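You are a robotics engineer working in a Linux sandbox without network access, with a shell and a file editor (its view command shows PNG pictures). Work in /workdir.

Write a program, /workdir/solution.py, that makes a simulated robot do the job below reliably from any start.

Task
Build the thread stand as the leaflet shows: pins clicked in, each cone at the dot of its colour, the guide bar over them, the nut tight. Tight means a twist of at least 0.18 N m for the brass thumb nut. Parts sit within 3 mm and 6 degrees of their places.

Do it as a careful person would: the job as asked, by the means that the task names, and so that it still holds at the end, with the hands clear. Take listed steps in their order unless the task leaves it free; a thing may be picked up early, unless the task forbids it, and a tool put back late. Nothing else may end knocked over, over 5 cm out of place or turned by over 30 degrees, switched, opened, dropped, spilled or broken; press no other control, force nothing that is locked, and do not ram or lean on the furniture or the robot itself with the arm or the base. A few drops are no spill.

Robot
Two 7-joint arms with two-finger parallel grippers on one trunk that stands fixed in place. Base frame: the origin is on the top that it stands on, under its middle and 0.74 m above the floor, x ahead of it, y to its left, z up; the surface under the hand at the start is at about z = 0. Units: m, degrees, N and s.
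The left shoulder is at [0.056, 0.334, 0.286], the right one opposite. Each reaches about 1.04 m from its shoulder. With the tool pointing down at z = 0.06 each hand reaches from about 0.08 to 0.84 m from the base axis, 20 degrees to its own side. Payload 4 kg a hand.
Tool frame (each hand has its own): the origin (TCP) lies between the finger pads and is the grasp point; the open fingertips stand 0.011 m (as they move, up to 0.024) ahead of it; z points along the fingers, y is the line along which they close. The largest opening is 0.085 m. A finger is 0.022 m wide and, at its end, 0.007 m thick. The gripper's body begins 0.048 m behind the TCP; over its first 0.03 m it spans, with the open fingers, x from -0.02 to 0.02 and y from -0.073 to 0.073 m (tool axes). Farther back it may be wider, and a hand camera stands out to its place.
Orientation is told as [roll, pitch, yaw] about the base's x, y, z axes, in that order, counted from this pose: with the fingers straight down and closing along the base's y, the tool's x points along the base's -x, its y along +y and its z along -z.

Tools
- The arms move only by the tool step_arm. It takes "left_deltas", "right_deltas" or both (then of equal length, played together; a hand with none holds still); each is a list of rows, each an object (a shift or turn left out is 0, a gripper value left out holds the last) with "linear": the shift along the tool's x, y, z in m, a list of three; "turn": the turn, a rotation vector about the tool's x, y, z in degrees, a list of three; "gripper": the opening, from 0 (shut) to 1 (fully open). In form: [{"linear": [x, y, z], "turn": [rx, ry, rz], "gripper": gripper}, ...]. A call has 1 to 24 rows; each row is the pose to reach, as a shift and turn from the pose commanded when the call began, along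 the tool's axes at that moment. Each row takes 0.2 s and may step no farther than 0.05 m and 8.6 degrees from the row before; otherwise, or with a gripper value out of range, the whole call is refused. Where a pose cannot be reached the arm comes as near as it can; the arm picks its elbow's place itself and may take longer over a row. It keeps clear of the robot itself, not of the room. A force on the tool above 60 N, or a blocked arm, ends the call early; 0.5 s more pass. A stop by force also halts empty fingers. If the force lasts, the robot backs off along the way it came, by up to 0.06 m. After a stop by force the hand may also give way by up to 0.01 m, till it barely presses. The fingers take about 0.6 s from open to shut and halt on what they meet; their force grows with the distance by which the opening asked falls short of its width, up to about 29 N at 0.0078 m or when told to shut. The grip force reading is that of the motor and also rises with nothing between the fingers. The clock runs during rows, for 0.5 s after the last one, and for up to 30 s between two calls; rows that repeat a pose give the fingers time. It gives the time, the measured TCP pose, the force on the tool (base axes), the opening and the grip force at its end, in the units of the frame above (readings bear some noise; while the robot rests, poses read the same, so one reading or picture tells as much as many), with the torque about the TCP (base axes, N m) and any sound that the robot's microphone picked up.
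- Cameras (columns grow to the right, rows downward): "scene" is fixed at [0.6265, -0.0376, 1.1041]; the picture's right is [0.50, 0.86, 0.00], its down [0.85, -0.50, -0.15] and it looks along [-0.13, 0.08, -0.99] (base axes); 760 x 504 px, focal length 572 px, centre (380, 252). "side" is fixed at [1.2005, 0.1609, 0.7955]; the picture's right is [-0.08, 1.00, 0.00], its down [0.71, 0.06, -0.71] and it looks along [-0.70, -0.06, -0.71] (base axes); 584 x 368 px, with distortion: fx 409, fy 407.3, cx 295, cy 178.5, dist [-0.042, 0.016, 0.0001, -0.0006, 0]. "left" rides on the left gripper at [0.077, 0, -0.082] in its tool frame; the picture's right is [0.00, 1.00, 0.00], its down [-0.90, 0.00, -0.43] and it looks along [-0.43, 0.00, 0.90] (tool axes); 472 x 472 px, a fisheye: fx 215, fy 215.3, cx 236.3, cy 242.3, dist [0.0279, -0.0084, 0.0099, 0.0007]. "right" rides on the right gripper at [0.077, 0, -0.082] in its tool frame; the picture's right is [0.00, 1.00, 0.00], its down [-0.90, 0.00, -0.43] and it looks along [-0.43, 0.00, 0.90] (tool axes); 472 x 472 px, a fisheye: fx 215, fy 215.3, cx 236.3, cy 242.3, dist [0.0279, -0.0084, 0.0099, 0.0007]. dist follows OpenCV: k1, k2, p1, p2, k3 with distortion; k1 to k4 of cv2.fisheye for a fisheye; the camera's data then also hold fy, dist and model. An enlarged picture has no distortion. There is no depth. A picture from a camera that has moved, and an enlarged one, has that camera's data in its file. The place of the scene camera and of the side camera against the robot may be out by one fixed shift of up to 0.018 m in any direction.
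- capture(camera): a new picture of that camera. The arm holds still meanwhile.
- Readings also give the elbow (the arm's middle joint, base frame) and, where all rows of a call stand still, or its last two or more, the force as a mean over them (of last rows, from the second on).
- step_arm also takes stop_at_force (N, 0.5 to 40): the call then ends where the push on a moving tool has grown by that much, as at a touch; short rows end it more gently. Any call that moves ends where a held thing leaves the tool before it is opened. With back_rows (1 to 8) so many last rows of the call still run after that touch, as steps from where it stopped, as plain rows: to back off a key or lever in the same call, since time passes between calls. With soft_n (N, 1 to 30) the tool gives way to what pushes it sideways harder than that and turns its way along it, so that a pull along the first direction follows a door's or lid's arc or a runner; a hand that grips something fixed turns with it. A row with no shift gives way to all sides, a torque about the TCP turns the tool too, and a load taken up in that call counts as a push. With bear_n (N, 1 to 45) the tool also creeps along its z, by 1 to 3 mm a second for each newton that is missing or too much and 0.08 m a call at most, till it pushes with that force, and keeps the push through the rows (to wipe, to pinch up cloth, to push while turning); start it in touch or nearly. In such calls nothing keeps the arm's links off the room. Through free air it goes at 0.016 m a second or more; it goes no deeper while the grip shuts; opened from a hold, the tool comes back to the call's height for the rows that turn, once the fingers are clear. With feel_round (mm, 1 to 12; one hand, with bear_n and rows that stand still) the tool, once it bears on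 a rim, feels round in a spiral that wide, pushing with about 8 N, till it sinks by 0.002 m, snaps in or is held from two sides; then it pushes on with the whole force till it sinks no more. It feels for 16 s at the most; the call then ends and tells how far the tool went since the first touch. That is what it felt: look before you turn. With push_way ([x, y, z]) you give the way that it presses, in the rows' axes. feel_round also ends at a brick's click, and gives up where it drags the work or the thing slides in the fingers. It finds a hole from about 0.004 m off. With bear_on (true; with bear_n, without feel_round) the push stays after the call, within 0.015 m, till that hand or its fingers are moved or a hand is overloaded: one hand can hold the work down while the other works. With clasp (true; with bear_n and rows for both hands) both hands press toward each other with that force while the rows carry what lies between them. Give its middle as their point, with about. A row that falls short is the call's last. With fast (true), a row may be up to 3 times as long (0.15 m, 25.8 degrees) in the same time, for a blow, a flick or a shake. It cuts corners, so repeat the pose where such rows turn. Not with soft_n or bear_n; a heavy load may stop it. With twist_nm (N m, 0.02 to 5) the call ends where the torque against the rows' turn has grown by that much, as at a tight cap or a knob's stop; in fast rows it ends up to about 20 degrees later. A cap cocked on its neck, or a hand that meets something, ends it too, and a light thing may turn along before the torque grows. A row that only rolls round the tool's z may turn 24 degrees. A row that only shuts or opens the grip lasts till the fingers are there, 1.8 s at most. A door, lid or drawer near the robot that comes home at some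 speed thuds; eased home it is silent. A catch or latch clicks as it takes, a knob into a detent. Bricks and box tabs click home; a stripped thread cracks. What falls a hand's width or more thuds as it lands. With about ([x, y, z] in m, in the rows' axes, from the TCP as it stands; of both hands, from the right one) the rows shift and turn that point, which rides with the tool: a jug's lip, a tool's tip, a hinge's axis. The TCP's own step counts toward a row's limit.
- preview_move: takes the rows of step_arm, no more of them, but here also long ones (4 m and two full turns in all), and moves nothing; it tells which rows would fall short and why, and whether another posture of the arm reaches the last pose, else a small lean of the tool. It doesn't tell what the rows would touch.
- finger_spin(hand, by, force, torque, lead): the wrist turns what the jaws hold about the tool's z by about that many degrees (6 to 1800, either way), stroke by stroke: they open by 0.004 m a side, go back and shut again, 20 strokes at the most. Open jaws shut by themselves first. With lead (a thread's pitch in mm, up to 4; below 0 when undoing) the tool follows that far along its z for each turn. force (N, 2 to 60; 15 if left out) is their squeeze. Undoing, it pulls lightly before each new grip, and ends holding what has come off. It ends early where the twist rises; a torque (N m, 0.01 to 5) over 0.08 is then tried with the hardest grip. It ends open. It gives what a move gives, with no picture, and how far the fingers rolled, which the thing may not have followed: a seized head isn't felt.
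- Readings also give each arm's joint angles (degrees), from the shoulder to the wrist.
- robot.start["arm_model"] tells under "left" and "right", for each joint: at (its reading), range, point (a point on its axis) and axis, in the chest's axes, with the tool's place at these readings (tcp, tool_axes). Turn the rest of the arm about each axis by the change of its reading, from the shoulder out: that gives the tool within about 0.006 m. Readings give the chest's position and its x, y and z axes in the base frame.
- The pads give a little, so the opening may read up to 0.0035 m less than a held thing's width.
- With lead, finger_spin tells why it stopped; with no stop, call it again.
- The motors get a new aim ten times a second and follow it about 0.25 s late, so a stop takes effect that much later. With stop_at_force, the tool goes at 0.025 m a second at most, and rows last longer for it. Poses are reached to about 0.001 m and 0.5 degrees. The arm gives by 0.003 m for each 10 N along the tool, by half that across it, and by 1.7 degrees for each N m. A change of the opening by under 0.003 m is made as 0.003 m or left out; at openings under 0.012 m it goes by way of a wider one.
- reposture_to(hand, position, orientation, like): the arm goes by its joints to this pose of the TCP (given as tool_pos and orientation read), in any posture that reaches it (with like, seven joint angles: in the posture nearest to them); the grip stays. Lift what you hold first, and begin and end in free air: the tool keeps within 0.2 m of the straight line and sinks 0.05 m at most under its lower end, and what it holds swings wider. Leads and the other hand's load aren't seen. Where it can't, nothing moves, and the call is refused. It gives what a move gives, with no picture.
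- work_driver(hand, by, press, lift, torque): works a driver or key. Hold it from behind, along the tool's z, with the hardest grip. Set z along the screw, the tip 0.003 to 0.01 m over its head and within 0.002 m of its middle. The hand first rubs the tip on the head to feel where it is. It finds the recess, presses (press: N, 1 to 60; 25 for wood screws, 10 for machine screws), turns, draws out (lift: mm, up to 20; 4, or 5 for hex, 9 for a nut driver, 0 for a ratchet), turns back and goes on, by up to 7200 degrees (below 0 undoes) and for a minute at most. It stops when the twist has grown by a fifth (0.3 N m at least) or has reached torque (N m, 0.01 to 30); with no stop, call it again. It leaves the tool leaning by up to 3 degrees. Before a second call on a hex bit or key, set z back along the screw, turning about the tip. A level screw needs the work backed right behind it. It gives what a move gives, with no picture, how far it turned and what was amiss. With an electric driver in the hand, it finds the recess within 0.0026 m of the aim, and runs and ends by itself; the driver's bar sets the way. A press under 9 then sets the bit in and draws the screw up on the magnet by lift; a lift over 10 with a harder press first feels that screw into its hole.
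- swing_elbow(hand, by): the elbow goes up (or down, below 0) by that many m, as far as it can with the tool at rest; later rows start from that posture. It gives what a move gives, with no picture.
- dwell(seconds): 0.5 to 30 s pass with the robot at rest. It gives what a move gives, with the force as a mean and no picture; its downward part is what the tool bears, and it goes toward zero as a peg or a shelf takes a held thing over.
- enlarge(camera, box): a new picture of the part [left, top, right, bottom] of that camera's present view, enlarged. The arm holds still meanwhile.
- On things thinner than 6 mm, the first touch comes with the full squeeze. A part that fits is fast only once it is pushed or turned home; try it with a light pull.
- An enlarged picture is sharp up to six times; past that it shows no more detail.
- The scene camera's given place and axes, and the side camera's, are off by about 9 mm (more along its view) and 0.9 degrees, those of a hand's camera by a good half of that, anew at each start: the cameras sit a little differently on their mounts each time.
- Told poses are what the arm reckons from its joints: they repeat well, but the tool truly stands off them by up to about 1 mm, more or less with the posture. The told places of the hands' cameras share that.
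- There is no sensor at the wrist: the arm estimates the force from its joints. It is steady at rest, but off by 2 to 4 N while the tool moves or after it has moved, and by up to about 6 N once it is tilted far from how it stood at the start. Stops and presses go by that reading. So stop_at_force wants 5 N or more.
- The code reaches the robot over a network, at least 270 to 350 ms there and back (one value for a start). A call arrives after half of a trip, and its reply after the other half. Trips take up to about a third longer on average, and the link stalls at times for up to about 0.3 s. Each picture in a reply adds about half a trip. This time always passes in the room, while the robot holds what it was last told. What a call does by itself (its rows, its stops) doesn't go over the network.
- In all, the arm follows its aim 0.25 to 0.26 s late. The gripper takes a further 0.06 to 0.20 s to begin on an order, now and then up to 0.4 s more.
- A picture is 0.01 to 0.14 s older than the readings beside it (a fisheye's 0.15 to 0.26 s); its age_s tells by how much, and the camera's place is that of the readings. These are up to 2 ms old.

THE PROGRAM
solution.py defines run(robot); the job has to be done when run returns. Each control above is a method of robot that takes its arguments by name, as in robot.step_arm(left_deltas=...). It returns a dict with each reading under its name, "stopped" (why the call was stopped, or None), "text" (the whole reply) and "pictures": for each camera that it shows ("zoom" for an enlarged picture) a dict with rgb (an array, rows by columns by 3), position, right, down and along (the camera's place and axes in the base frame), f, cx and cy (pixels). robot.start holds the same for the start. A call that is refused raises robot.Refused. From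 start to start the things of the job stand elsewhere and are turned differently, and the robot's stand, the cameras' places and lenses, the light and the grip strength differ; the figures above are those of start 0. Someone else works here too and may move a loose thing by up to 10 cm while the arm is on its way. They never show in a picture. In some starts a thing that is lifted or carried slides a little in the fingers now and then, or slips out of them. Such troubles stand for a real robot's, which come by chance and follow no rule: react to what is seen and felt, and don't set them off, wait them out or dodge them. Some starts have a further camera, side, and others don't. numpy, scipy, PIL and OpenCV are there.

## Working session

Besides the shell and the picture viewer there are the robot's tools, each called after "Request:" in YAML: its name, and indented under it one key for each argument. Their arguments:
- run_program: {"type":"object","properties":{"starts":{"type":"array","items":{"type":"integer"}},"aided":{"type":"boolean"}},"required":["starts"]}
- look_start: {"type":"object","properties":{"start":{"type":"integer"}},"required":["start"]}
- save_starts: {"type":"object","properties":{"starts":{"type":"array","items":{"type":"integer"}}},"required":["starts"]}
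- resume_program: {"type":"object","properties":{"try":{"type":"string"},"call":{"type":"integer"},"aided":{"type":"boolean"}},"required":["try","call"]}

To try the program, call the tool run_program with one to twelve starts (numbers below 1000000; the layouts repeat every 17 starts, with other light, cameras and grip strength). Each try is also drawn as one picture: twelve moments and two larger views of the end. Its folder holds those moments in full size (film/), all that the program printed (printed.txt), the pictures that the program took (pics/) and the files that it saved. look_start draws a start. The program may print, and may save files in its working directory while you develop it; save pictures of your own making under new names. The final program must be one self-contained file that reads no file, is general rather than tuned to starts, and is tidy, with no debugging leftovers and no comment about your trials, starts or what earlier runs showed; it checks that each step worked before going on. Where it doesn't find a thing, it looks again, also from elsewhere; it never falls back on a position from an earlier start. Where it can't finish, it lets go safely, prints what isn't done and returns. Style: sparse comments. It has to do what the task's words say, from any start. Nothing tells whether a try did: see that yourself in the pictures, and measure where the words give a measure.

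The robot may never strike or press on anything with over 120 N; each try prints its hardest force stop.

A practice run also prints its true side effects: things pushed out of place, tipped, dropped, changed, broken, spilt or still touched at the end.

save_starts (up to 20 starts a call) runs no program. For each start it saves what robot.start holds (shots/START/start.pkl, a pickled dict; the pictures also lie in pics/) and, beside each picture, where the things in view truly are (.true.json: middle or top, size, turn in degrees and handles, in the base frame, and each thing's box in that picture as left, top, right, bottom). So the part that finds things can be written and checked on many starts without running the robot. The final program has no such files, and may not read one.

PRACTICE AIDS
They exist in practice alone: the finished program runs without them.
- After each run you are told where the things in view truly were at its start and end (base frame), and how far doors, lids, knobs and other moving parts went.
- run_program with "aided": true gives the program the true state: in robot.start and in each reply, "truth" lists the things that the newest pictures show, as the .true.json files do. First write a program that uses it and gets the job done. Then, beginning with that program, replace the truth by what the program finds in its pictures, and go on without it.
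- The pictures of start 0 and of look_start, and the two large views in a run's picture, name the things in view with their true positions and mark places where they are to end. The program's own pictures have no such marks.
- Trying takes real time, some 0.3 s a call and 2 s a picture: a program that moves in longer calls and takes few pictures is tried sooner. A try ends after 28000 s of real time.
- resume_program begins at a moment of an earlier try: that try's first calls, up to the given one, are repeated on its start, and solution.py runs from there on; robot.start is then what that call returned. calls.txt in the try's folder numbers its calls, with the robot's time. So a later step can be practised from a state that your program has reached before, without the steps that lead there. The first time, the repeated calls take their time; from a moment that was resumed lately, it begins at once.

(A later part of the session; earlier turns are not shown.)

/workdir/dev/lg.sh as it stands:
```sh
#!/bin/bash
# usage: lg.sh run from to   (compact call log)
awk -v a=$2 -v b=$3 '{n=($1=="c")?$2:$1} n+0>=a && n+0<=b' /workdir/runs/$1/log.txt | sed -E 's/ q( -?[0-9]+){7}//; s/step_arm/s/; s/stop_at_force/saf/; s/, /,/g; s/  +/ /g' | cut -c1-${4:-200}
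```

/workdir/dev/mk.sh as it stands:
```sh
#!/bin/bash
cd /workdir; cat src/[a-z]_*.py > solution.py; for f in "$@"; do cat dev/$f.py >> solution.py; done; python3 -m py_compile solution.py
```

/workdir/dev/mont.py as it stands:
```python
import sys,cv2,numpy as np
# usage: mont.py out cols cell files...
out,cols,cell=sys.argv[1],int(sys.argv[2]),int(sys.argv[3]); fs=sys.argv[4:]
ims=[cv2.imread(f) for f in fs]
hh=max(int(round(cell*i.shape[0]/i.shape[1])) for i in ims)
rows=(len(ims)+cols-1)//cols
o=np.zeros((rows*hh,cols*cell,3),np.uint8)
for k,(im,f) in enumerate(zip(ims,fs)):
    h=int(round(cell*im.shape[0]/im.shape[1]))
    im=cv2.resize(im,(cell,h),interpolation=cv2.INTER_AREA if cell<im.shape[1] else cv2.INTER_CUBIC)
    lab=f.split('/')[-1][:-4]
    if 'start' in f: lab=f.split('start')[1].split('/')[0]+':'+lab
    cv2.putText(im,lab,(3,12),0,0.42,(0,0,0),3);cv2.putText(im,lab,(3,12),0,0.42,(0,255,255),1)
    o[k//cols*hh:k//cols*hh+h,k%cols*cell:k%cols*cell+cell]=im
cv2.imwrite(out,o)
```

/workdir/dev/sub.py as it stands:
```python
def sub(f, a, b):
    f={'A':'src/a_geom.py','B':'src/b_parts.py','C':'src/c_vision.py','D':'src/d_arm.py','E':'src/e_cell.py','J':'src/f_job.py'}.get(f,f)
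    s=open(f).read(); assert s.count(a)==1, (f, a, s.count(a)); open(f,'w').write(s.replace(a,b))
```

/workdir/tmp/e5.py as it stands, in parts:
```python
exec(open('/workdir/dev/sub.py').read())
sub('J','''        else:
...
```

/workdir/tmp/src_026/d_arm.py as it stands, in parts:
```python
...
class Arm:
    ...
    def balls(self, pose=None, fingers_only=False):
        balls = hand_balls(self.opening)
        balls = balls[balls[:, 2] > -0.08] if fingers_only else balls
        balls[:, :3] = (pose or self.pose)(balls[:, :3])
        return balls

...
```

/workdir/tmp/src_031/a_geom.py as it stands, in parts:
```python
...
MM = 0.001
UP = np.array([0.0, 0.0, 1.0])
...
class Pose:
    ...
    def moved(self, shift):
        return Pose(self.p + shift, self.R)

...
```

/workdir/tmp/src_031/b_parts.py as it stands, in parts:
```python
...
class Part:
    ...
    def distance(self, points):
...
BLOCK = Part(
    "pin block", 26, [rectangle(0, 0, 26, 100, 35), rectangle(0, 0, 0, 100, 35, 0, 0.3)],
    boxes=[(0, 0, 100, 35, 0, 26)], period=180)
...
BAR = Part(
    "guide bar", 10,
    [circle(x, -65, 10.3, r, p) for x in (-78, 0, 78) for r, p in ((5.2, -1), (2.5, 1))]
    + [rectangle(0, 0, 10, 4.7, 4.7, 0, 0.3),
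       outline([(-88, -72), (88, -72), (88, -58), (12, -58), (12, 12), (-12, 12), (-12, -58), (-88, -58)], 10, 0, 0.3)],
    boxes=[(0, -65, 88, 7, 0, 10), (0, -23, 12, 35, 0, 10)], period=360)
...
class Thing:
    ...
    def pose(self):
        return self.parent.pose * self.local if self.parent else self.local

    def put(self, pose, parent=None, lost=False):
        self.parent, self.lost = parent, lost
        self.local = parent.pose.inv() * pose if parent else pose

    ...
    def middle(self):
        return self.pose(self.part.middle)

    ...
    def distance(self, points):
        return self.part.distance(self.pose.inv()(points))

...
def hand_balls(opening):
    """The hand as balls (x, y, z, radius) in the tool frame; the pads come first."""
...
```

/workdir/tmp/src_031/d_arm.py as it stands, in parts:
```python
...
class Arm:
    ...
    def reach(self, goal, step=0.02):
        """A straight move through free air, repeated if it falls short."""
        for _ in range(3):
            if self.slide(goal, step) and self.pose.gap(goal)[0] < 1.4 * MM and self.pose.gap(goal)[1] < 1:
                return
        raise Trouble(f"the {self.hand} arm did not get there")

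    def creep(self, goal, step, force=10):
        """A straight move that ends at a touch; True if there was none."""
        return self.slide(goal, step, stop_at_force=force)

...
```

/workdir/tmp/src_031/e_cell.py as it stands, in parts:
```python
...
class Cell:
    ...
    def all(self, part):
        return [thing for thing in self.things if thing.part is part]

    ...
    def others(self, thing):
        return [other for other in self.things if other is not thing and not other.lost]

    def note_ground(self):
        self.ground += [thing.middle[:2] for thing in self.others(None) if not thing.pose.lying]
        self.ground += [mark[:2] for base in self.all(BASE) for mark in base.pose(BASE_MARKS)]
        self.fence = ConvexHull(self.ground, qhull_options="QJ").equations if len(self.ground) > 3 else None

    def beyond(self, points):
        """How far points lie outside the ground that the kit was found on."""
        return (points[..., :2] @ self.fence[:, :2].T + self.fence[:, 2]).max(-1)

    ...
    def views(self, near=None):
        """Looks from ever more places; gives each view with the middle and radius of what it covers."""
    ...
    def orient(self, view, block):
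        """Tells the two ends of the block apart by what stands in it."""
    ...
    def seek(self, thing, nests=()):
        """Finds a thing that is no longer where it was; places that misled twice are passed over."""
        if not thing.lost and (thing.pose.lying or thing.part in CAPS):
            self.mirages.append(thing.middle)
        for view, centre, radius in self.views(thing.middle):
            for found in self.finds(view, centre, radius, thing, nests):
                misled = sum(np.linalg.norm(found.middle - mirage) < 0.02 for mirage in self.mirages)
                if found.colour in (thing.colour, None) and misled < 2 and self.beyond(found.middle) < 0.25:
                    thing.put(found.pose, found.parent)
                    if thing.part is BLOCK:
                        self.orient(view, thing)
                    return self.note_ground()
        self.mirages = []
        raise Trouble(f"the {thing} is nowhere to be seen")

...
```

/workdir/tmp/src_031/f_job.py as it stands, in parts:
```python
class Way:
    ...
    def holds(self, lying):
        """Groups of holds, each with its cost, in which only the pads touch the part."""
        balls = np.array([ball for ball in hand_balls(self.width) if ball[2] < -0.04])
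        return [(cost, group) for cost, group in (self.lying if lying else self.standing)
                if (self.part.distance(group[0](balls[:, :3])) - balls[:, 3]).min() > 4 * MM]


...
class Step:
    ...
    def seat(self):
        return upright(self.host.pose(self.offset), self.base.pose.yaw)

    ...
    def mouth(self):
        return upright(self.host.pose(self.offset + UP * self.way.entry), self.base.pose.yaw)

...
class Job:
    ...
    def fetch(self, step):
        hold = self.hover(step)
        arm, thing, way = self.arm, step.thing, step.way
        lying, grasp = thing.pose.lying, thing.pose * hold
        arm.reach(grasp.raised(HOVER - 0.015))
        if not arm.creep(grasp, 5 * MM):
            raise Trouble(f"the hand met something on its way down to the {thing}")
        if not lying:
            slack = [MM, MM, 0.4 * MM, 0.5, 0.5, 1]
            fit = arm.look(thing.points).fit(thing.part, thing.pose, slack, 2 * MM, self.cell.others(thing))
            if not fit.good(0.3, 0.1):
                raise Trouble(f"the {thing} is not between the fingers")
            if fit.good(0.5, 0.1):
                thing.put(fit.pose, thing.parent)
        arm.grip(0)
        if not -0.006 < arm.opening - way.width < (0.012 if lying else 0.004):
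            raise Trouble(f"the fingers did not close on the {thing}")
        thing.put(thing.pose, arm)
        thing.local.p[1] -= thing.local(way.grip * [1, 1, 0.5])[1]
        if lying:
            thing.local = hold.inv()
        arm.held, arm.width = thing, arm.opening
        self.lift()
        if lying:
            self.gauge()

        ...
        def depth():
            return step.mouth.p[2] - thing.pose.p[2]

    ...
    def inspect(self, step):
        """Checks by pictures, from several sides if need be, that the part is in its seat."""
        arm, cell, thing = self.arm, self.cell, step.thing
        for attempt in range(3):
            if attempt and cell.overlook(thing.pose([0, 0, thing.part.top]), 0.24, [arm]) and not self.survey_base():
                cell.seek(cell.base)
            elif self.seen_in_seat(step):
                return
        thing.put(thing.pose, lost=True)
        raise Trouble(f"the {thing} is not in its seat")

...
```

```bash
cd /workdir && python3 - <<'E'
exec(open('dev/sub.py').read())
sub('J', "if not -0.006 < arm.opening - way.width < (0.012 if lying else 0.004):", "if abs(arm.opening + MM - way.width) > max(5 * MM, lying * way.width / 4):")
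sub('J', '''        balls = np.array([ball for ball in hand_balls(self.width) if ball[2] < -0.04])
        return [(cost, group) for cost, group in (self.lying if lying else self.standing)
                if (self.part.distance(group[0](balls[:, :3])) - balls[:, 3]).min() > 4 * MM]
''', '''        balls = hand_balls(self.width + 10 * MM)
        room = balls[:, 3] + 4 * MM * (balls[:, 2] < -0.04)
        return [(cost, group) for cost, group in (self.lying if lying else self.standing)
                if (self.part.distance(group[0](balls[:, :3])) > room).all()]
''')
E
cat > tmp/hl.py <<'E'
import sys,glob
for d in ('tmp/src_031','src'):
    g={'__name__':'x'}
    exec(''.join(open(f).read() for f in sorted(glob.glob(d+'/[a-z]_*.py'))),g)
    for w in g['WAYS'].values():
        print(d,w.part.name,len(w.holds(False)),len(w.standing),len(w.holds(True)),len(w.lying))
        if d=='src' and w.part.name=='cone holder': print([(round(g['split'](h[0])[1]),round(h[0].p[2]*1000)) for c,h in w.holds(True)])
E
python3 tmp/hl.py; grep -n '!!\|FORCED' runs/031_start8/log.txt | head -5;  dev/lg.sh 031_start8 37 125 190 | grep -v 'gauge fit' | head -130
```

```text
tmp/src_031 pin 7 7 40 40
tmp/src_031 cone holder 7 7 40 40
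tmp/src_031 cone 7 7 58 60
tmp/src_031 mast 7 7 57 60
tmp/src_031 guide bar 14 14 0 0
tmp/src_031 nut 7 7 20 20
src pin 7 7 40 40
src cone holder 7 7 36 40
[(45, 45), (-45, 45), (55, 40), (-55, 40), (65, 36), (-65, 36), (75, 31), (-75, 31), (85, 27), (-85, 27), (95, 45), (-95, 45), (105, 41), (-105, 41), (115, 36), (-115, 36), (125, 32), (-125, 32), (135, 27), (-135, 27), (45, 33), (-45, 33), (55, 28), (-55, 28), (65, 24), (-65, 24), (95, 33), (-95, 33), (105, 29), (-105, 29), (115, 24), (-115, 24), (125, 20), (-125, 20), (135, 15), (-135, 15)]
src cone 7 7 60 60
src mast 7 7 57 60
src guide bar 14 14 0 0
src nut 7 7 20 20
86:39 95s FORCED DROP pin [ 284.34 -169.17  203.13]
87:39 95s !! TROUBLE in bring the pin slipped out of the fingers
148:82 192s !! TROUBLE in enter the pin jammed
174:102 220s !! TROUBLE in enter the pin jammed
256:158 344s !! TROUBLE in seek the pin is nowhere to be seen
 c 37 s l 3 [0.2836,-0.2022,0.1044] [-0.1,0.0,53.4] F [0.5,0.3,-1.0] Tz 0.01 o 0.0099 37 
 c 38 s l 4 [0.2839,-0.2027,0.1893] [0.0,0.0,53.4] F [0.9,-0.1,-1.1] Tz -0.02 o 0.0099 37 
 c 39 s l 3 [0.2839,-0.1699,0.2256] [-0.2,0.1,66.4] F [0.4,-0.4,-1.2] Tz -0.04 o 0.0216 0 ['heard: thud']
39 95s FORCED DROP pin [ 284.34 -169.17 203.13]
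39 95s !! TROUBLE in bring the pin slipped out of the fingers
39 95s -> recover pin
 c 40 s l 2 [0.2838,-0.1705,0.2245] [-0.2,0.0,66.2] F [0.6,-0.9,-1.3] Tz 0.01 o 0.0315 0 
 c 41 s l 4 [0.284,-0.1706,0.3044] [-0.2,0.1,66.2] F [1.0,0.7,-1.4] Tz 0.07 o 0.0315 0 
41 98s -> seek pin 
 c 42 s l 17 [0.1868,-0.099,0.3637] [0.0,0.0,-35.7] F [0.5,0.2,-1.5] Tz -0.02 o 0.0849 0 
 c 43 swing_elb l 0 {'by': 0.3} [0.1869,-0.099,0.3638] [0.0,0.0,-35.6] F [0.7,1.1,-1.2] Tz 0.07 o 0.0849 0 ['left hand out of reach,approached as far as the arm can: row 1']
 c 44 s l 1 [0.1858,-0.0987,0.3645] [0.0,0.0,-36.1] F [0.7,0.8,-1.0] Tz 0.08 o 0.0849 0 
45 105s finds best_of pin [0. 0. 0.] [0. 0. 0.] sup 0.0 seen 0.0
45 105s finds best_of pin [-0.03 -0.05 0. ] [-4.63 1.22 0. ] sup 0.35 seen 1.0
45 105s spot pin [ 329.55 -382.33 0. ] tilt 0 dz 0.2 sup 0.8 seen 1.0 
45 105s spot pin [ 361.01 -348. 0. ] tilt 0 dz -0.2 sup 0.75 seen 1.0 
45 105s spot pin [ 377.83 -331.31 0. ] tilt 0 dz -0.2 sup 0.75 seen 1.0 
45 105s spot pin [ 346.74 -365.32 0. ] tilt 0 dz 0.2 sup 0.75 seen 1.0 
45 105s at pin [ 377.83 -331.31 0. ] 0 tilt 0
45 105s plan left [-100. -25. 0.] hold [-100. -25. 0.] [ 0. 0. 68.] [ 377.83 -331.31 0. ]
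 c 46 s l 24 [0.2848,-0.2227,0.262] [0.0,-6.9,124.9] F [1.5,0.4,-1.4] Tz 0.11 o 0.0324 0 
 c 47 s l 22 [0.3771,-0.3313,0.1474] [-0.3,-24.9,-99.9] F [-0.9,0.4,-0.7] Tz -0.05 o 0.0324 0 
48 118s refind pin nothing
48 118s -> seek pin
 c 49 s l 24 [0.2662,-0.1867,0.2526] [-0.1,0.2,116.2] F [0.7,0.1,-0.8] Tz 0.07 o 0.0852 0 
 c 50 s l 24 [0.2223,-0.2258,0.3306] [0.0,-11.9,-34.6] F [0.5,1.3,-0.4] Tz -0.08 o 0.0852 0 
 c 51 s l 1 [0.2226,-0.2255,0.3311] [0.0,-11.9,-34.6] F [0.4,1.3,-0.4] Tz -0.09 o 0.0852 0 
 c 52 swing_elb l 0 {'by': 0.3} [0.2226,-0.2254,0.331] [0.0,-11.9,-34.6] F [0.2,1.0,-0.1] Tz -0.08 o 0.0852 0 ['left hand out of reach,approached as far as the arm can: row 1']
 c 53 s l 1 [0.2225,-0.2255,0.3323] [0.0,-11.9,-34.1] F [0.3,1.0,-0.2] Tz -0.09 o 0.0852 0 
54 134s spot pin [ 292.26 -452.33 0. ] tilt 0 dz -0.2 sup 0.9 seen 1.0 
54 134s spot pin lying nothing
 c 55 s l 24 [0.292,-0.1374,0.3611] [0.0,-5.9,127.1] F [1.4,-0.8,-1.3] Tz 0.11 o 0.0852 0 
 c 56 s l 22 [0.392,-0.1437,0.3311] [0.0,-11.8,-94.1] F [0.8,-0.3,-0.8] Tz 0.02 o 0.0852 0 
 c 57 swing_elb l 0 {'by': 0.3} [0.3919,-0.1436,0.3313] [0.1,-11.8,-94.2] F [0.8,0.2,-0.9] Tz 0.0 o 0.0852 0 ['left hand out of reach,approached as far as the arm can: row 1']
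 c 58 s l 1 [0.3915,-0.1443,0.3323] [-0.1,-12.3,-94.2] F [0.5,0.3,-1.1] Tz 0.03 o 0.0852 0 
59 150s spot pin [ 254.94 -146.42 0. ] tilt 0 dz 0.0 sup 0.71 seen 0.85 
59 150s spot pin [ 223.29 -161.56 31. ] tilt 90 dz 0.0 sup 0.86 seen 0.84 
59 150s at pin [ 223.29 -161.56 31. ] -38 tilt 90
59 150s plan left [-218. 25. 0.] hold [ 0. -65. 0.] [-23.3 0. 65.36] [ 293.88 -217.4 31. ]
 c 60 s l 21 [0.2422,-0.1766,0.1341] [0.0,25.1,141.5] F [-0.3,0.9,-0.8] Tz -0.01 o 0.0315 0 
61 158s refind pin [1.44 2.25 0. ] tilt 90 dz -0.0 sup 0.78 seen 1.0 
 c 62 s l 1 [0.2437,-0.175,0.1194] [-0.1,25.1,142.0] F [0.1,0.4,-1.6] Tz -0.04 o 0.0315 0 
 c 63 s l 14 {'saf': 10} [0.2433,-0.1754,0.0544] [-0.1,25.1,142.0] F [1.0,0.0,-0.3] Tz -0.05 o 0.0315 0 
 c 64 s l 2 [0.2434,-0.1754,0.0542] [0.0,25.1,142.0] F [0.8,-0.1,-0.4] Tz -0.05 o 0.0099 37 
 c 65 s l 4 [0.2435,-0.1754,0.0845] [0.0,25.1,142.0] F [0.1,0.9,-0.8] Tz -0.15 o 0.0099 37 
66 166s gauge best_of pin [0.55 0.66 0.08] [-0.22 -0.28 0.67] sup 0.79 seen 0.59
 c 67 s l 5 [0.2287,-0.1338,0.1918] [0.4,14.2,142.1] F [0.4,0.0,-0.4] Tz -0.07 o 0.0099 37 
 c 68 s l 5 [0.2102,-0.0818,0.3284] [0.0,0.0,142.0] F [0.6,0.2,-1.3] Tz -0.07 o 0.0099 37 
 c 69 s l 5 [0.2771,-0.0286,0.3295] [0.5,0.0,106.1] F [0.3,0.0,-1.4] Tz 0.13 o 0.0099 37 
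 c 70 s l 5 [0.3454,0.0231,0.3304] [0.7,-0.2,69.7] F [0.4,0.2,-0.1] Tz 0.01 o 0.0099 37 
 c 71 s l 5 [0.3495,0.0675,0.263] [0.8,-21.6,54.2] F [0.5,0.3,-0.8] Tz 0.09 o 0.0099 36 
 c 72 s l 5 [0.3068,0.1053,0.1472] [1.5,-58.6,53.3] F [3.0,-0.9,-1.7] Tz 0.64 o 0.0099 37 
 c 73 s l 3 [0.2992,0.1122,0.1249] [1.2,-65.0,53.3] F [2.2,0.7,-0.4] Tz 0.47 o 0.0096 36 
74 180s gauge best_of pin [ 3.83 4.98 -1.78] [ 6.99 -5.29 -0.1 ] sup 0.79 seen 0.55
74 180s SLID 8.12
75 180s fit_base fit base [0.75 0.04 0.36] [-0. 0. -0.09] sup 0.96 seen 0.91
 c 76 s l 2 [0.2833,0.1285,0.1141] [1.2,-56.5,53.5] F [3.4,0.1,-0.5] Tz 0.56 o 0.0096 37 
 c 77 s l 4 {'saf': 10} [0.2836,0.1296,0.099] [1.4,-56.6,53.4] F [1.7,0.5,-0.8] Tz 0.3 o 0.0096 37 
 c 78 s l 2 {'saf': 9} [0.2837,0.1295,0.0936] [2.0,-56.8,52.9] F [1.8,0.8,-1.0] Tz 0.34 o 0.0096 37 
 c 79 s l 6 {'saf': 9} [0.2843,0.1295,0.0883] [2.3,-56.8,52.1] F [2.5,1.5,5.3] Tz 0.28 o 0.0096 36 
 c 80 s l 4 {'saf': 10} [0.2851,0.13,0.0882] [1.9,-56.8,52.8] F [2.7,0.7,1.7] Tz 0.31 o 0.0096 37 ['stopped in row 3 (left hand): FORCE']
 c 81 s l 4 {'saf': 10} [0.2839,0.1294,0.088] [2.2,-56.8,52.5] F [2.0,0.4,1.2] Tz 0.43 o 0.0096 37 ['stopped in row 3 (left hand): FORCE']
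 c 82 s l 4 {'saf': 10} [0.2839,0.1297,0.0876] [2.0,-56.6,52.7] F [2.1,-0.2,0.0] Tz 0.39 o 0.0096 36 ['stopped in row 3 (left hand): FORCE']
82 192s !! TROUBLE in enter the pin jammed
82 192s -> recover pin
 c 83 s l 4 [0.2835,0.1292,0.1684] [2.0,-56.5,52.6] F [2.8,0.5,-2.7] Tz 0.43 o 0.0096 37 
 c 84 s l 5 [0.3025,0.1161,0.1303] [2.0,-56.6,52.5] F [1.8,0.8,-0.6] Tz 0.38 o 0.0096 37 
85 196s gauge best_of pin [-5.07 -6.48 3.03] [-8.42 6.58 0.16] sup 0.85 seen 0.58
85 196s SLID 9.053
86 196s fit_base fit base [-0.15 -0.22 0.13] [-0. 0. 0.09] sup 0.98 seen 0.97
 c 87 s l 2 [0.2818,0.126,0.1207] [1.3,-67.2,53.3] F [2.5,0.6,-1.3] Tz 0.53 o 0.0096 36 
 c 88 s l 6 {'saf': 10} [0.2813,0.1258,0.0925] [1.2,-67.3,53.2] F [2.0,1.2,-0.1] Tz 0.44 o 0.0096 37 
 c 89 s l 2 {'saf': 9} [0.2812,0.1261,0.0878] [1.1,-67.3,53.3] F [2.2,1.2,-1.0] Tz 0.47 o 0.0096 37 
 c 90 s l 6 {'saf': 9} [0.2816,0.1259,0.0841] [1.1,-67.3,53.3] F [2.8,0.5,0.6] Tz 0.49 o 0.0096 36 ['stopped in row 6 (left hand): FORCE']
 c 91 s l 1 [0.2813,0.126,0.0881] [1.2,-67.3,53.2] F [3.4,0.6,-1.1] Tz 0.57 o 0.0096 37 
 c 92 s l 1 {'saf': 9} [0.2803,0.1253,0.0879] [1.1,-67.3,53.3] F [3.3,1.0,-1.2] Tz 0.55 o 0.0096 37 
 c 93 s l 6 {'saf': 9} [0.2817,0.1259,0.084] [1.7,-67.3,52.9] F [3.2,0.5,0.6] Tz 0.51 o 0.0096 36 ['stopped in row 6 (left hand): FORCE']
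 c 94 s l 1 [0.2812,0.1261,0.0882] [1.7,-67.2,52.8] F [3.4,1.0,-0.7] Tz 0.49 o 0.0096 37 
 c 95 s l 1 [0.2811,0.1265,0.0978] [1.7,-67.2,52.9] F [2.0,1.3,-1.4] Tz 0.24 o 0.0096 37 
96 210s gauge best_of pin [ 2.29 3.52 -1.51] [ 4.81 -3.32 -0.06] sup 0.77 seen 0.58
96 210s SLID 5.492
 c 97 s l 1 {'saf': 10} [0.2825,0.1273,0.0969] [0.7,-61.2,53.7] F [2.2,-0.1,-1.2] Tz 0.38 o 0.0096 37 
 c 98 s l 2 {'saf': 9} [0.2828,0.1279,0.0916] [0.7,-61.3,53.7] F [2.7,0.4,0.2] Tz 0.38 o 0.0096 37 
 c 99 s l 6 {'saf': 9} [0.2827,0.1279,0.0864] [0.7,-61.5,53.7] F [2.1,0.1,5.5] Tz 0.41 o 0.0096 37 
 c 100 s l 4 {'saf': 10} [0.2831,0.1291,0.0857] [0.6,-62.0,54.0] F [2.5,1.5,1.0] Tz 0.29 o 0.0096 37 ['stopped in row 3 (left hand): FORCE']
 c 101 s l 4 {'saf': 10} [0.2829,0.128,0.0854] [1.1,-61.5,53.4] F [1.3,0.0,-0.5] Tz 0.36 o 0.0096 37 ['stopped in row 3 (left hand): FORCE']
 c 102 s l 4 {'saf': 10} [0.2828,0.1288,0.0849] [1.0,-62.0,53.6] F [1.1,-0.1,-1.0] Tz 0.38 o 0.0096 37 ['stopped in row 3 (left hand): FORCE']
102 220s !! TROUBLE in enter the pin jammed
102 220s -> recover pin
 c 103 s l 4 [0.2833,0.1285,0.1653] [1.5,-61.5,53.1] F [2.6,0.8,-1.1] Tz 0.39 o 0.0096 37 
103 222s -> put_down pin
 c 104 s l 5 [0.3187,0.0973,0.2437] [0.7,-32.2,54.4] F [2.1,0.4,-0.8] Tz 0.25 o 0.0096 37 
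 c 105 s l 5 [0.3599,0.06,0.3303] [0.4,0.1,58.5] F [-0.1,-0.3,-0.7] Tz 0.03 o 0.0096 37 
 c 106 s l 5 [0.377,0.0411,0.3294] [0.8,0.1,95.6] F [0.6,-0.3,-0.6] Tz 0.07 o 0.0096 37 
 c 107 s l 5 [0.3938,0.0215,0.3295] [0.4,0.1,132.1] F [1.5,1.0,-1.4] Tz 0.03 o 0.0096 36 
 c 108 s l 5 [0.4115,0.0019,0.3296] [0.9,-0.2,168.9] F [0.7,-0.7,-1.6] Tz -0.02 o 0.0096 37 
 c 109 s l 5 [0.4297,-0.0165,0.3309] [0.4,0.0,-153.9] F [0.8,0.5,-1.4] Tz -0.04 o 0.0096 37 
 c 110 s l 5 [0.4488,-0.0369,0.3208] [0.5,-2.8,-119.9] F [-0.2,0.2,-2.3] Tz 0.15 o 0.0096 37 
 c 111 s l 5 [0.4922,-0.0786,0.1906] [0.5,-39.7,-120.2] F [0.3,-0.4,-2.1] Tz 0.04 o 0.0096 37 
 c 112 s l 5 [0.518,-0.1028,0.1132] [1.1,-61.4,-120.9] F [-0.5,-1.3,-1.9] Tz -0.01 o 0.0096 37 
113 239s gauge best_of pin [2.32 3.54 1.18] [-0.18 -0.07 -0. ] sup 0.69 seen 0.56
113 239s SLID 4.579
 c 114 s l 1 [0.5152,-0.1074,0.0973] [1.2,-61.5,-120.9] F [-0.1,-0.6,-1.9] Tz 0.15 o 0.0096 37 
 c 115 s l 6 {'saf': 8} [0.5156,-0.1073,0.0737] [1.1,-61.4,-120.9] F [0.1,-0.9,-1.7] Tz 0.05 o 0.0096 37 
 c 116 s l 9 {'saf': 6} [0.5156,-0.1074,0.0653] [1.1,-61.4,-120.9] F [0.7,-1.0,-1.3] Tz -0.01 o 0.0096 37 
 c 117 s l 2 [0.5156,-0.1074,0.0652] [0.3,-61.1,-120.2] F [0.4,-0.4,-0.9] Tz 0.09 o 0.0315 0 ['heard: thud,thud']
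 c 118 s l 4 [0.5157,-0.1077,0.1453] [0.2,-60.9,-120.1] F [-0.7,0.1,-2.4] Tz 0.26 o 0.0315 0 ['heard: thud,thud']
118 248s plan left [-120. -0. 0.] hold [0. 0. 0.] [ 0. 0. 68.] [ 507.58 -121.91 -2.01]
 c 119 s l 5 [0.5158,-0.1075,0.3019] [0.2,-60.8,-120.0] F [-0.3,-0.4,-0.8] Tz 0.0 o 0.0315 0 
 c 120 s l 5 [0.512,-0.114,0.3303] [0.1,-30.5,-120.0] F [-0.4,-0.1,-0.2] Tz 0.12 o 0.0315 0 
 c 121 s l 5 [0.5075,-0.1218,0.305] [0.1,-0.3,-120.1] F [0.4,1.4,-0.7] Tz 0.04 o 0.0321 0 
 c 122 s l 5 [0.5074,-0.1214,0.1432] [0.2,0.1,-120.1] F [1.4,0.3,-0.4] Tz 0.06 o 0.0315 0 
 c 123 swing_elb l 0 {'by': 0.3} [0.5077,-0.1217,0.1437] [0.2,0.0,-120.1] F [0.6,-0.1,-0.4] Tz 0.09 o 0.0315 0 ['left hand out of reach,approached as far as the arm can: row 1']
 c 124 s l 1 [0.5077,-0.1219,0.1458] [0.3,0.0,-119.6] F [0.7,0.2,-0.5] Tz 0.07 o 0.0315 0 
125 258s refind pin nothing
125 258s -> seek pin
```

```bash
cd /workdir/runs/031_start8 && ls v045* v054* v074* v085* v096* v066* v113* && python3 ../../dev/mont.py /workdir/tmp/m.png 3 500 v045_spot_pin.jpg v066_gauge_bes_pin.jpg v074_gauge_fit_pin.jpg v074_gauge_bes_pin.jpg v085_gauge_bes_pin.jpg v096_gauge_bes_pin.jpg; dev=1; grep -n 'gauge' log.txt | sed -n 1,14p
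```

```text
v045_finds_bes_pin.jpg
v045_spot_pin.jpg
v054_spot_pin.jpg
v066_gauge_bes_pin.jpg
v066_gauge_fit_pin.jpg
v074_gauge_bes_pin.jpg
v074_gauge_fit_pin.jpg
v085_gauge_bes_pin.jpg
v085_gauge_fit_pin.jpg
v096_gauge_bes_pin.jpg
v096_gauge_fit_pin.jpg
v113_gauge_bes_pin.jpg
v113_gauge_fit_pin.jpg
128:66 166s     gauge fit pin [0.57 0.69 0.08] [-0.21 -0.27  0.72] sup 0.73 seen 0.6
129:66 166s     gauge best_of pin [0.55 0.66 0.08] [-0.22 -0.28  0.67] sup 0.79 seen 0.59
137:74 180s     gauge fit pin [-0.21 -0.09 -0.48] [ 0.46 -0.01 -0.  ] sup 0.64 seen 0.58
138:74 180s     gauge best_of pin [ 3.83  4.98 -1.78] [ 6.99 -5.29 -0.1 ] sup 0.79 seen 0.55
152:85 196s     gauge fit pin [0.11 0.26 0.02] [-0.43  0.19  0.  ] sup 0.74 seen 0.55
153:85 196s     gauge best_of pin [-5.07 -6.48  3.03] [-8.42  6.58  0.16] sup 0.85 seen 0.58
165:96 210s     gauge fit pin [-0.11  0.08  0.08] [-0.03 -0.31 -0.  ] sup 0.66 seen 0.55
166:96 210s     gauge best_of pin [ 2.29  3.52 -1.51] [ 4.81 -3.32 -0.06] sup 0.77 seen 0.58
187:113 239s     gauge fit pin [-0.02 -0.11 -0.5 ] [ 0.46 -0.71 -0.  ] sup 0.6 seen 0.59
188:113 239s     gauge best_of pin [2.32 3.54 1.18] [-0.18 -0.07 -0.  ] sup 0.69 seen 0.56
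```

View /workdir/tmp/m.png

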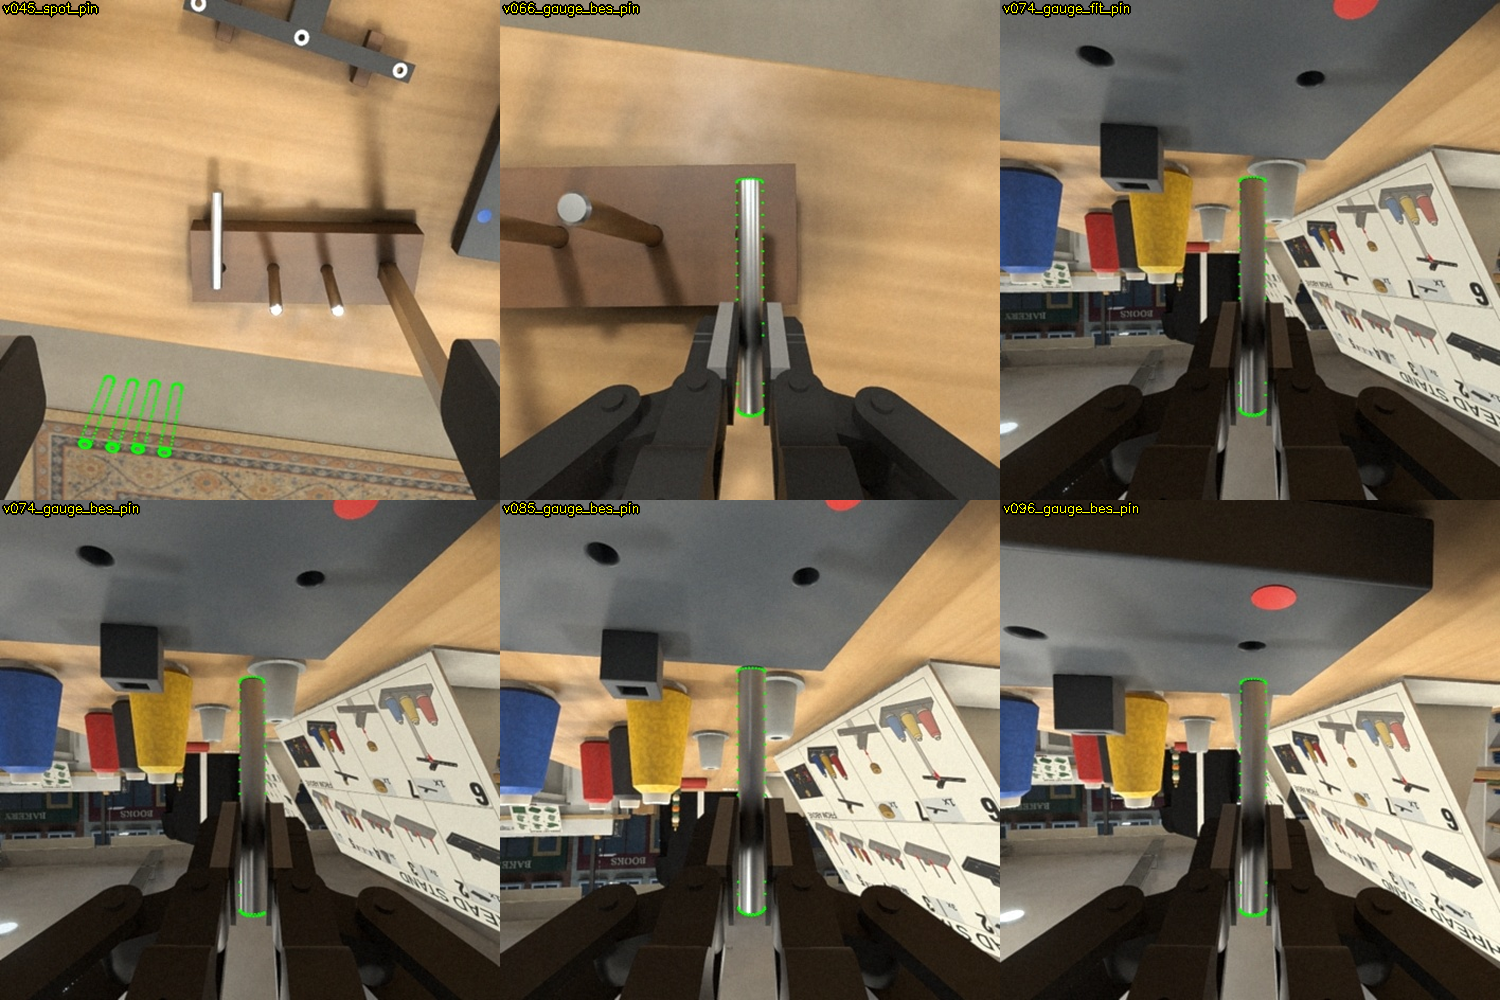

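```bash
cd /workdir && python3 - <<'E'
exec(open('dev/sub.py').read())
sub('E', '''        for view, centre, radius in self.views(thing.middle):
            for found in self.finds(view, centre, radius, thing, nests):
                misled = sum(np.linalg.norm(found.middle - mirage) < 0.02 for mirage in self.mirages)
                if found.colour in (thing.colour, None) and misled < 2 and self.beyond(found.middle) < 0.25:
                    thing.put(found.pose, found.parent)
                    if thing.part is BLOCK:
                        self.orient(view, thing)
                    return self.note_ground()
''', '''        for view, centre, radius in self.views(thing.middle):
            finds = self.finds(view, centre, radius, thing, nests)
            for found in sorted(finds, key=lambda t: (t.parent is None, np.linalg.norm((t.middle - centre)[:2]))):
                misled = sum(np.linalg.norm(found.middle - mirage) < 0.02 for mirage in self.mirages)
                if found.colour in (thing.colour, None) and misled < 2 and self.beyond(found.middle) < 0.25:
                    thing.put(found.pose, found.parent)
                    if thing.part is BLOCK:
                        self.orient(view, thing)
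                    return
''')
sub('J', '''        for _ in range(3):
            arm.creep(arm.commanded.moved(step.seat.p - step.mouth.p + UP * (depth() - 1.5 * MM)), 4 * MM)
            if thing.part is BAR and depth() < step.way.entry - short:
''', '''        for attempt in range(3):
            arm.creep(arm.commanded.moved(step.seat.p - step.mouth.p + UP * (depth() - 1.5 * MM)), 4 * MM)
            if depth() < step.way.entry - short and (attempt or thing.part is BAR) and not self.clicked:
''')
E
grep -n "note_ground" src/*.py; grep -n '!!\|FORCED\|-> seek\| at ' runs/031_start27/log.txt | sed -n 16,60p | cut -c1-150
```

```text
src/e_cell.py:49:    def note_ground(self):
src/e_cell.py:220:            self.note_ground()
87:40 98s FORCED DROP pin [ 288.18 -164.1   351.66]
88:40 98s !! TROUBLE in bring the pin slipped out of the fingers
92:42 101s -> seek pin 
98:46 109s   at pin [ 278.52 -185.64    6.  ] 63 tilt 0
200:134 276s FORCED DROP cone holder [501.2   61.99 174.94]
201:134 276s !! TROUBLE in bring the cone holder slipped out of the fingers
205:136 280s -> seek cone holder 
209:138 283s   at cone holder [514.61  50.27   0.  ] 0 tilt 0
254:175 352s !! TROUBLE in bring the cone holder slipped out of the fingers
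258:177 355s -> seek cone holder 
262:179 358s   at cone holder [683.44 264.75   0.  ] 0 tilt 0
322:229 453s FORCED DROP red cone [670.69 456.73 202.06]
323:229 453s !! TROUBLE in bring the red cone slipped out of the fingers
327:231 456s -> seek red cone 
331:233 459s   at red cone [685.01 481.57   0.  ] 0 tilt 0
393:285 564s !! TROUBLE in fetch the hand met something on its way down to the blue cone
400:289 570s -> seek blue cone
403:291 574s   at blue cone [650.3  204.44   0.  ] 0 tilt 0
438:320 629s FORCED DROP mast [338.84  -3.84 175.39]
439:320 629s !! TROUBLE in bring the mast slipped out of the fingers
443:322 632s -> seek mast 
449:324 636s   at mast [342.55 -39.57  26.  ] -17 tilt 0
483:352 686s FORCED DROP guide bar [180.53 118.98 318.29]
484:352 686s !! TROUBLE in bring the guide bar slipped out of the fingers
488:354 689s -> seek guide bar 
503:366 721s   at guide bar [-42.35  80.61  14.  ] 118 tilt 0
504:366 721s !! TROUBLE in plan the guide bar is out of reach
507:367 729s !! TROUBLE in plan the guide bar is out of reach
510:368 731s !! TROUBLE in plan the guide bar is out of reach
513:369 732s !! TROUBLE in plan the guide bar is out of reach
516:370 734s !! TROUBLE in plan the guide bar is out of reach
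519:371 735s !! TROUBLE in plan the guide bar is out of reach
522:372 736s !! TROUBLE in plan the guide bar is out of reach
523:372 736s !! TROUBLE in mount the guide bar could not be fitted
```

```bash
cd /workdir && cat dev/leaf.py; python3 dev/leaf.py 031 2>&1 | tail -12; python3 dev/leaf.py 029 2>&1 | tail -12
```

```text
import sys,json,glob,pickle
for f in ('a_geom','b_parts'): exec(open(f'/workdir/src/{f}.py').read())
np.set_printoptions(precision=0, suppress=True, linewidth=200)
for d in sorted(glob.glob(f'/workdir/runs/{sys.argv[1]}_*'),key=lambda d:int(d.split('start')[1])):
    s=int(d.split('start')[1]); L=[]
    for k in range(s%17,37,17):
        for cam in ('scene','left','right','side'):
            try: L+=[x for x in json.load(open(f'/workdir/shots/{k}/pics/000_{cam}.true.json'))['things'] if 'leaf' in x['name']]
            except FileNotFoundError: pass
    if not L: print(s,'unknown'); continue
    L=L[0]; F=upright([*L['centre'][:2],0],L['yaw'] if L['yaw']>0 else L['yaw']+180).inv()
    a,b=np.array([-0.0965,0]),np.array([0.0965,0.265])
    def dist(P):
        P=F(P); q=P[...,1:]; t=np.clip((q-a)@(b-a)/((b-a)@(b-a)),0,1)
        return np.hypot(np.linalg.norm(q-a-t[...,None]*(b-a),axis=-1),np.maximum(abs(P[...,0])-0.21,0))
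    kin={h:Kinematics(pickle.load(open(f'/workdir/shots/{s%17}/start.pkl','rb')),h) for h in HANDS}
    best=[]
    for line in open(d+'/paths.jsonl'):
        n,h,o,el,rows=json.loads(line); poses=[Pose(r[:3],Rotation.from_rotvec(r[3:],degrees=True).as_matrix()) for r in rows]; B=hand_balls(o)
        g=min((dist(p(B[:,:3]))-B[:,3]).min() for p in poses); f=(dist(kin[h].forearms(poses))-0.05).min()
        best.append((round(g/MM),round(f/MM),round((dist(np.array(el))-0.06)/MM),n))
    print(s,'hand',[(b[0],b[3]) for b in sorted(best)[:3]],'fore',min((b[1],b[3]) for b in best),'elbow',min((b[2],b[3]) for b in best))
1 hand [(62, 122), (62, 120), (71, 123)] fore (104, 384) elbow (287, 217)
3 hand [(44, 169), (44, 167), (50, 170)] fore (249, 187) elbow (307, 209)
6 hand [(68, 290), (68, 288), (76, 138)] fore (250, 136) elbow (243, 250)
8 hand [(122, 6), (149, 140), (149, 216)] fore (326, 24) elbow (320, 151)
12 hand [(29, 120), (29, 118), (39, 121)] fore (252, 118) elbow (326, 227)
27 hand [(107, 218), (107, 216), (111, 119)] fore (293, 116) elbow (247, 226)
22 hand [(80, 194), (80, 192), (92, 195)] fore (263, 192) elbow (289, 175)
24 hand [(117, 179), (117, 177), (128, 180)] fore (297, 177) elbow (286, 138)
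25 hand [(78, 108), (78, 106), (81, 109)] fore (269, 127) elbow (297, 179)
26 hand [(113, 47), (116, 119), (116, 117)] fore (283, 119) elbow (293, 316)
27 hand [(107, 190), (108, 188), (111, 100)] fore (298, 231) elbow (260, 200)
28 unknown
29 hand [(29, 164), (29, 162), (38, 165)] fore (251, 162) elbow (313, 186)
30 hand [(59, 147), (59, 145), (72, 148)] fore (246, 145) elbow (246, 239)
31 hand [(133, 132), (133, 134), (136, 135)] fore (311, 198) elbow (326, 180)
32 hand [(93, 136), (100, 134), (104, 145)] fore (277, 143) elbow (294, 145)
```

```bash
cd /workdir && python3 - <<'E'
exec(open('dev/sub.py').read())
sub('E', '''        self.ground += [thing.middle[:2] for thing in self.others(None) if not thing.pose.lying]
''', '''        self.ground = [thing.middle[:2] for thing in self.things]
''')
E
dev/mk.sh debug && rm -rf tmp/src_032 && cp -r src tmp/src_032
```

```text
(no output)
```

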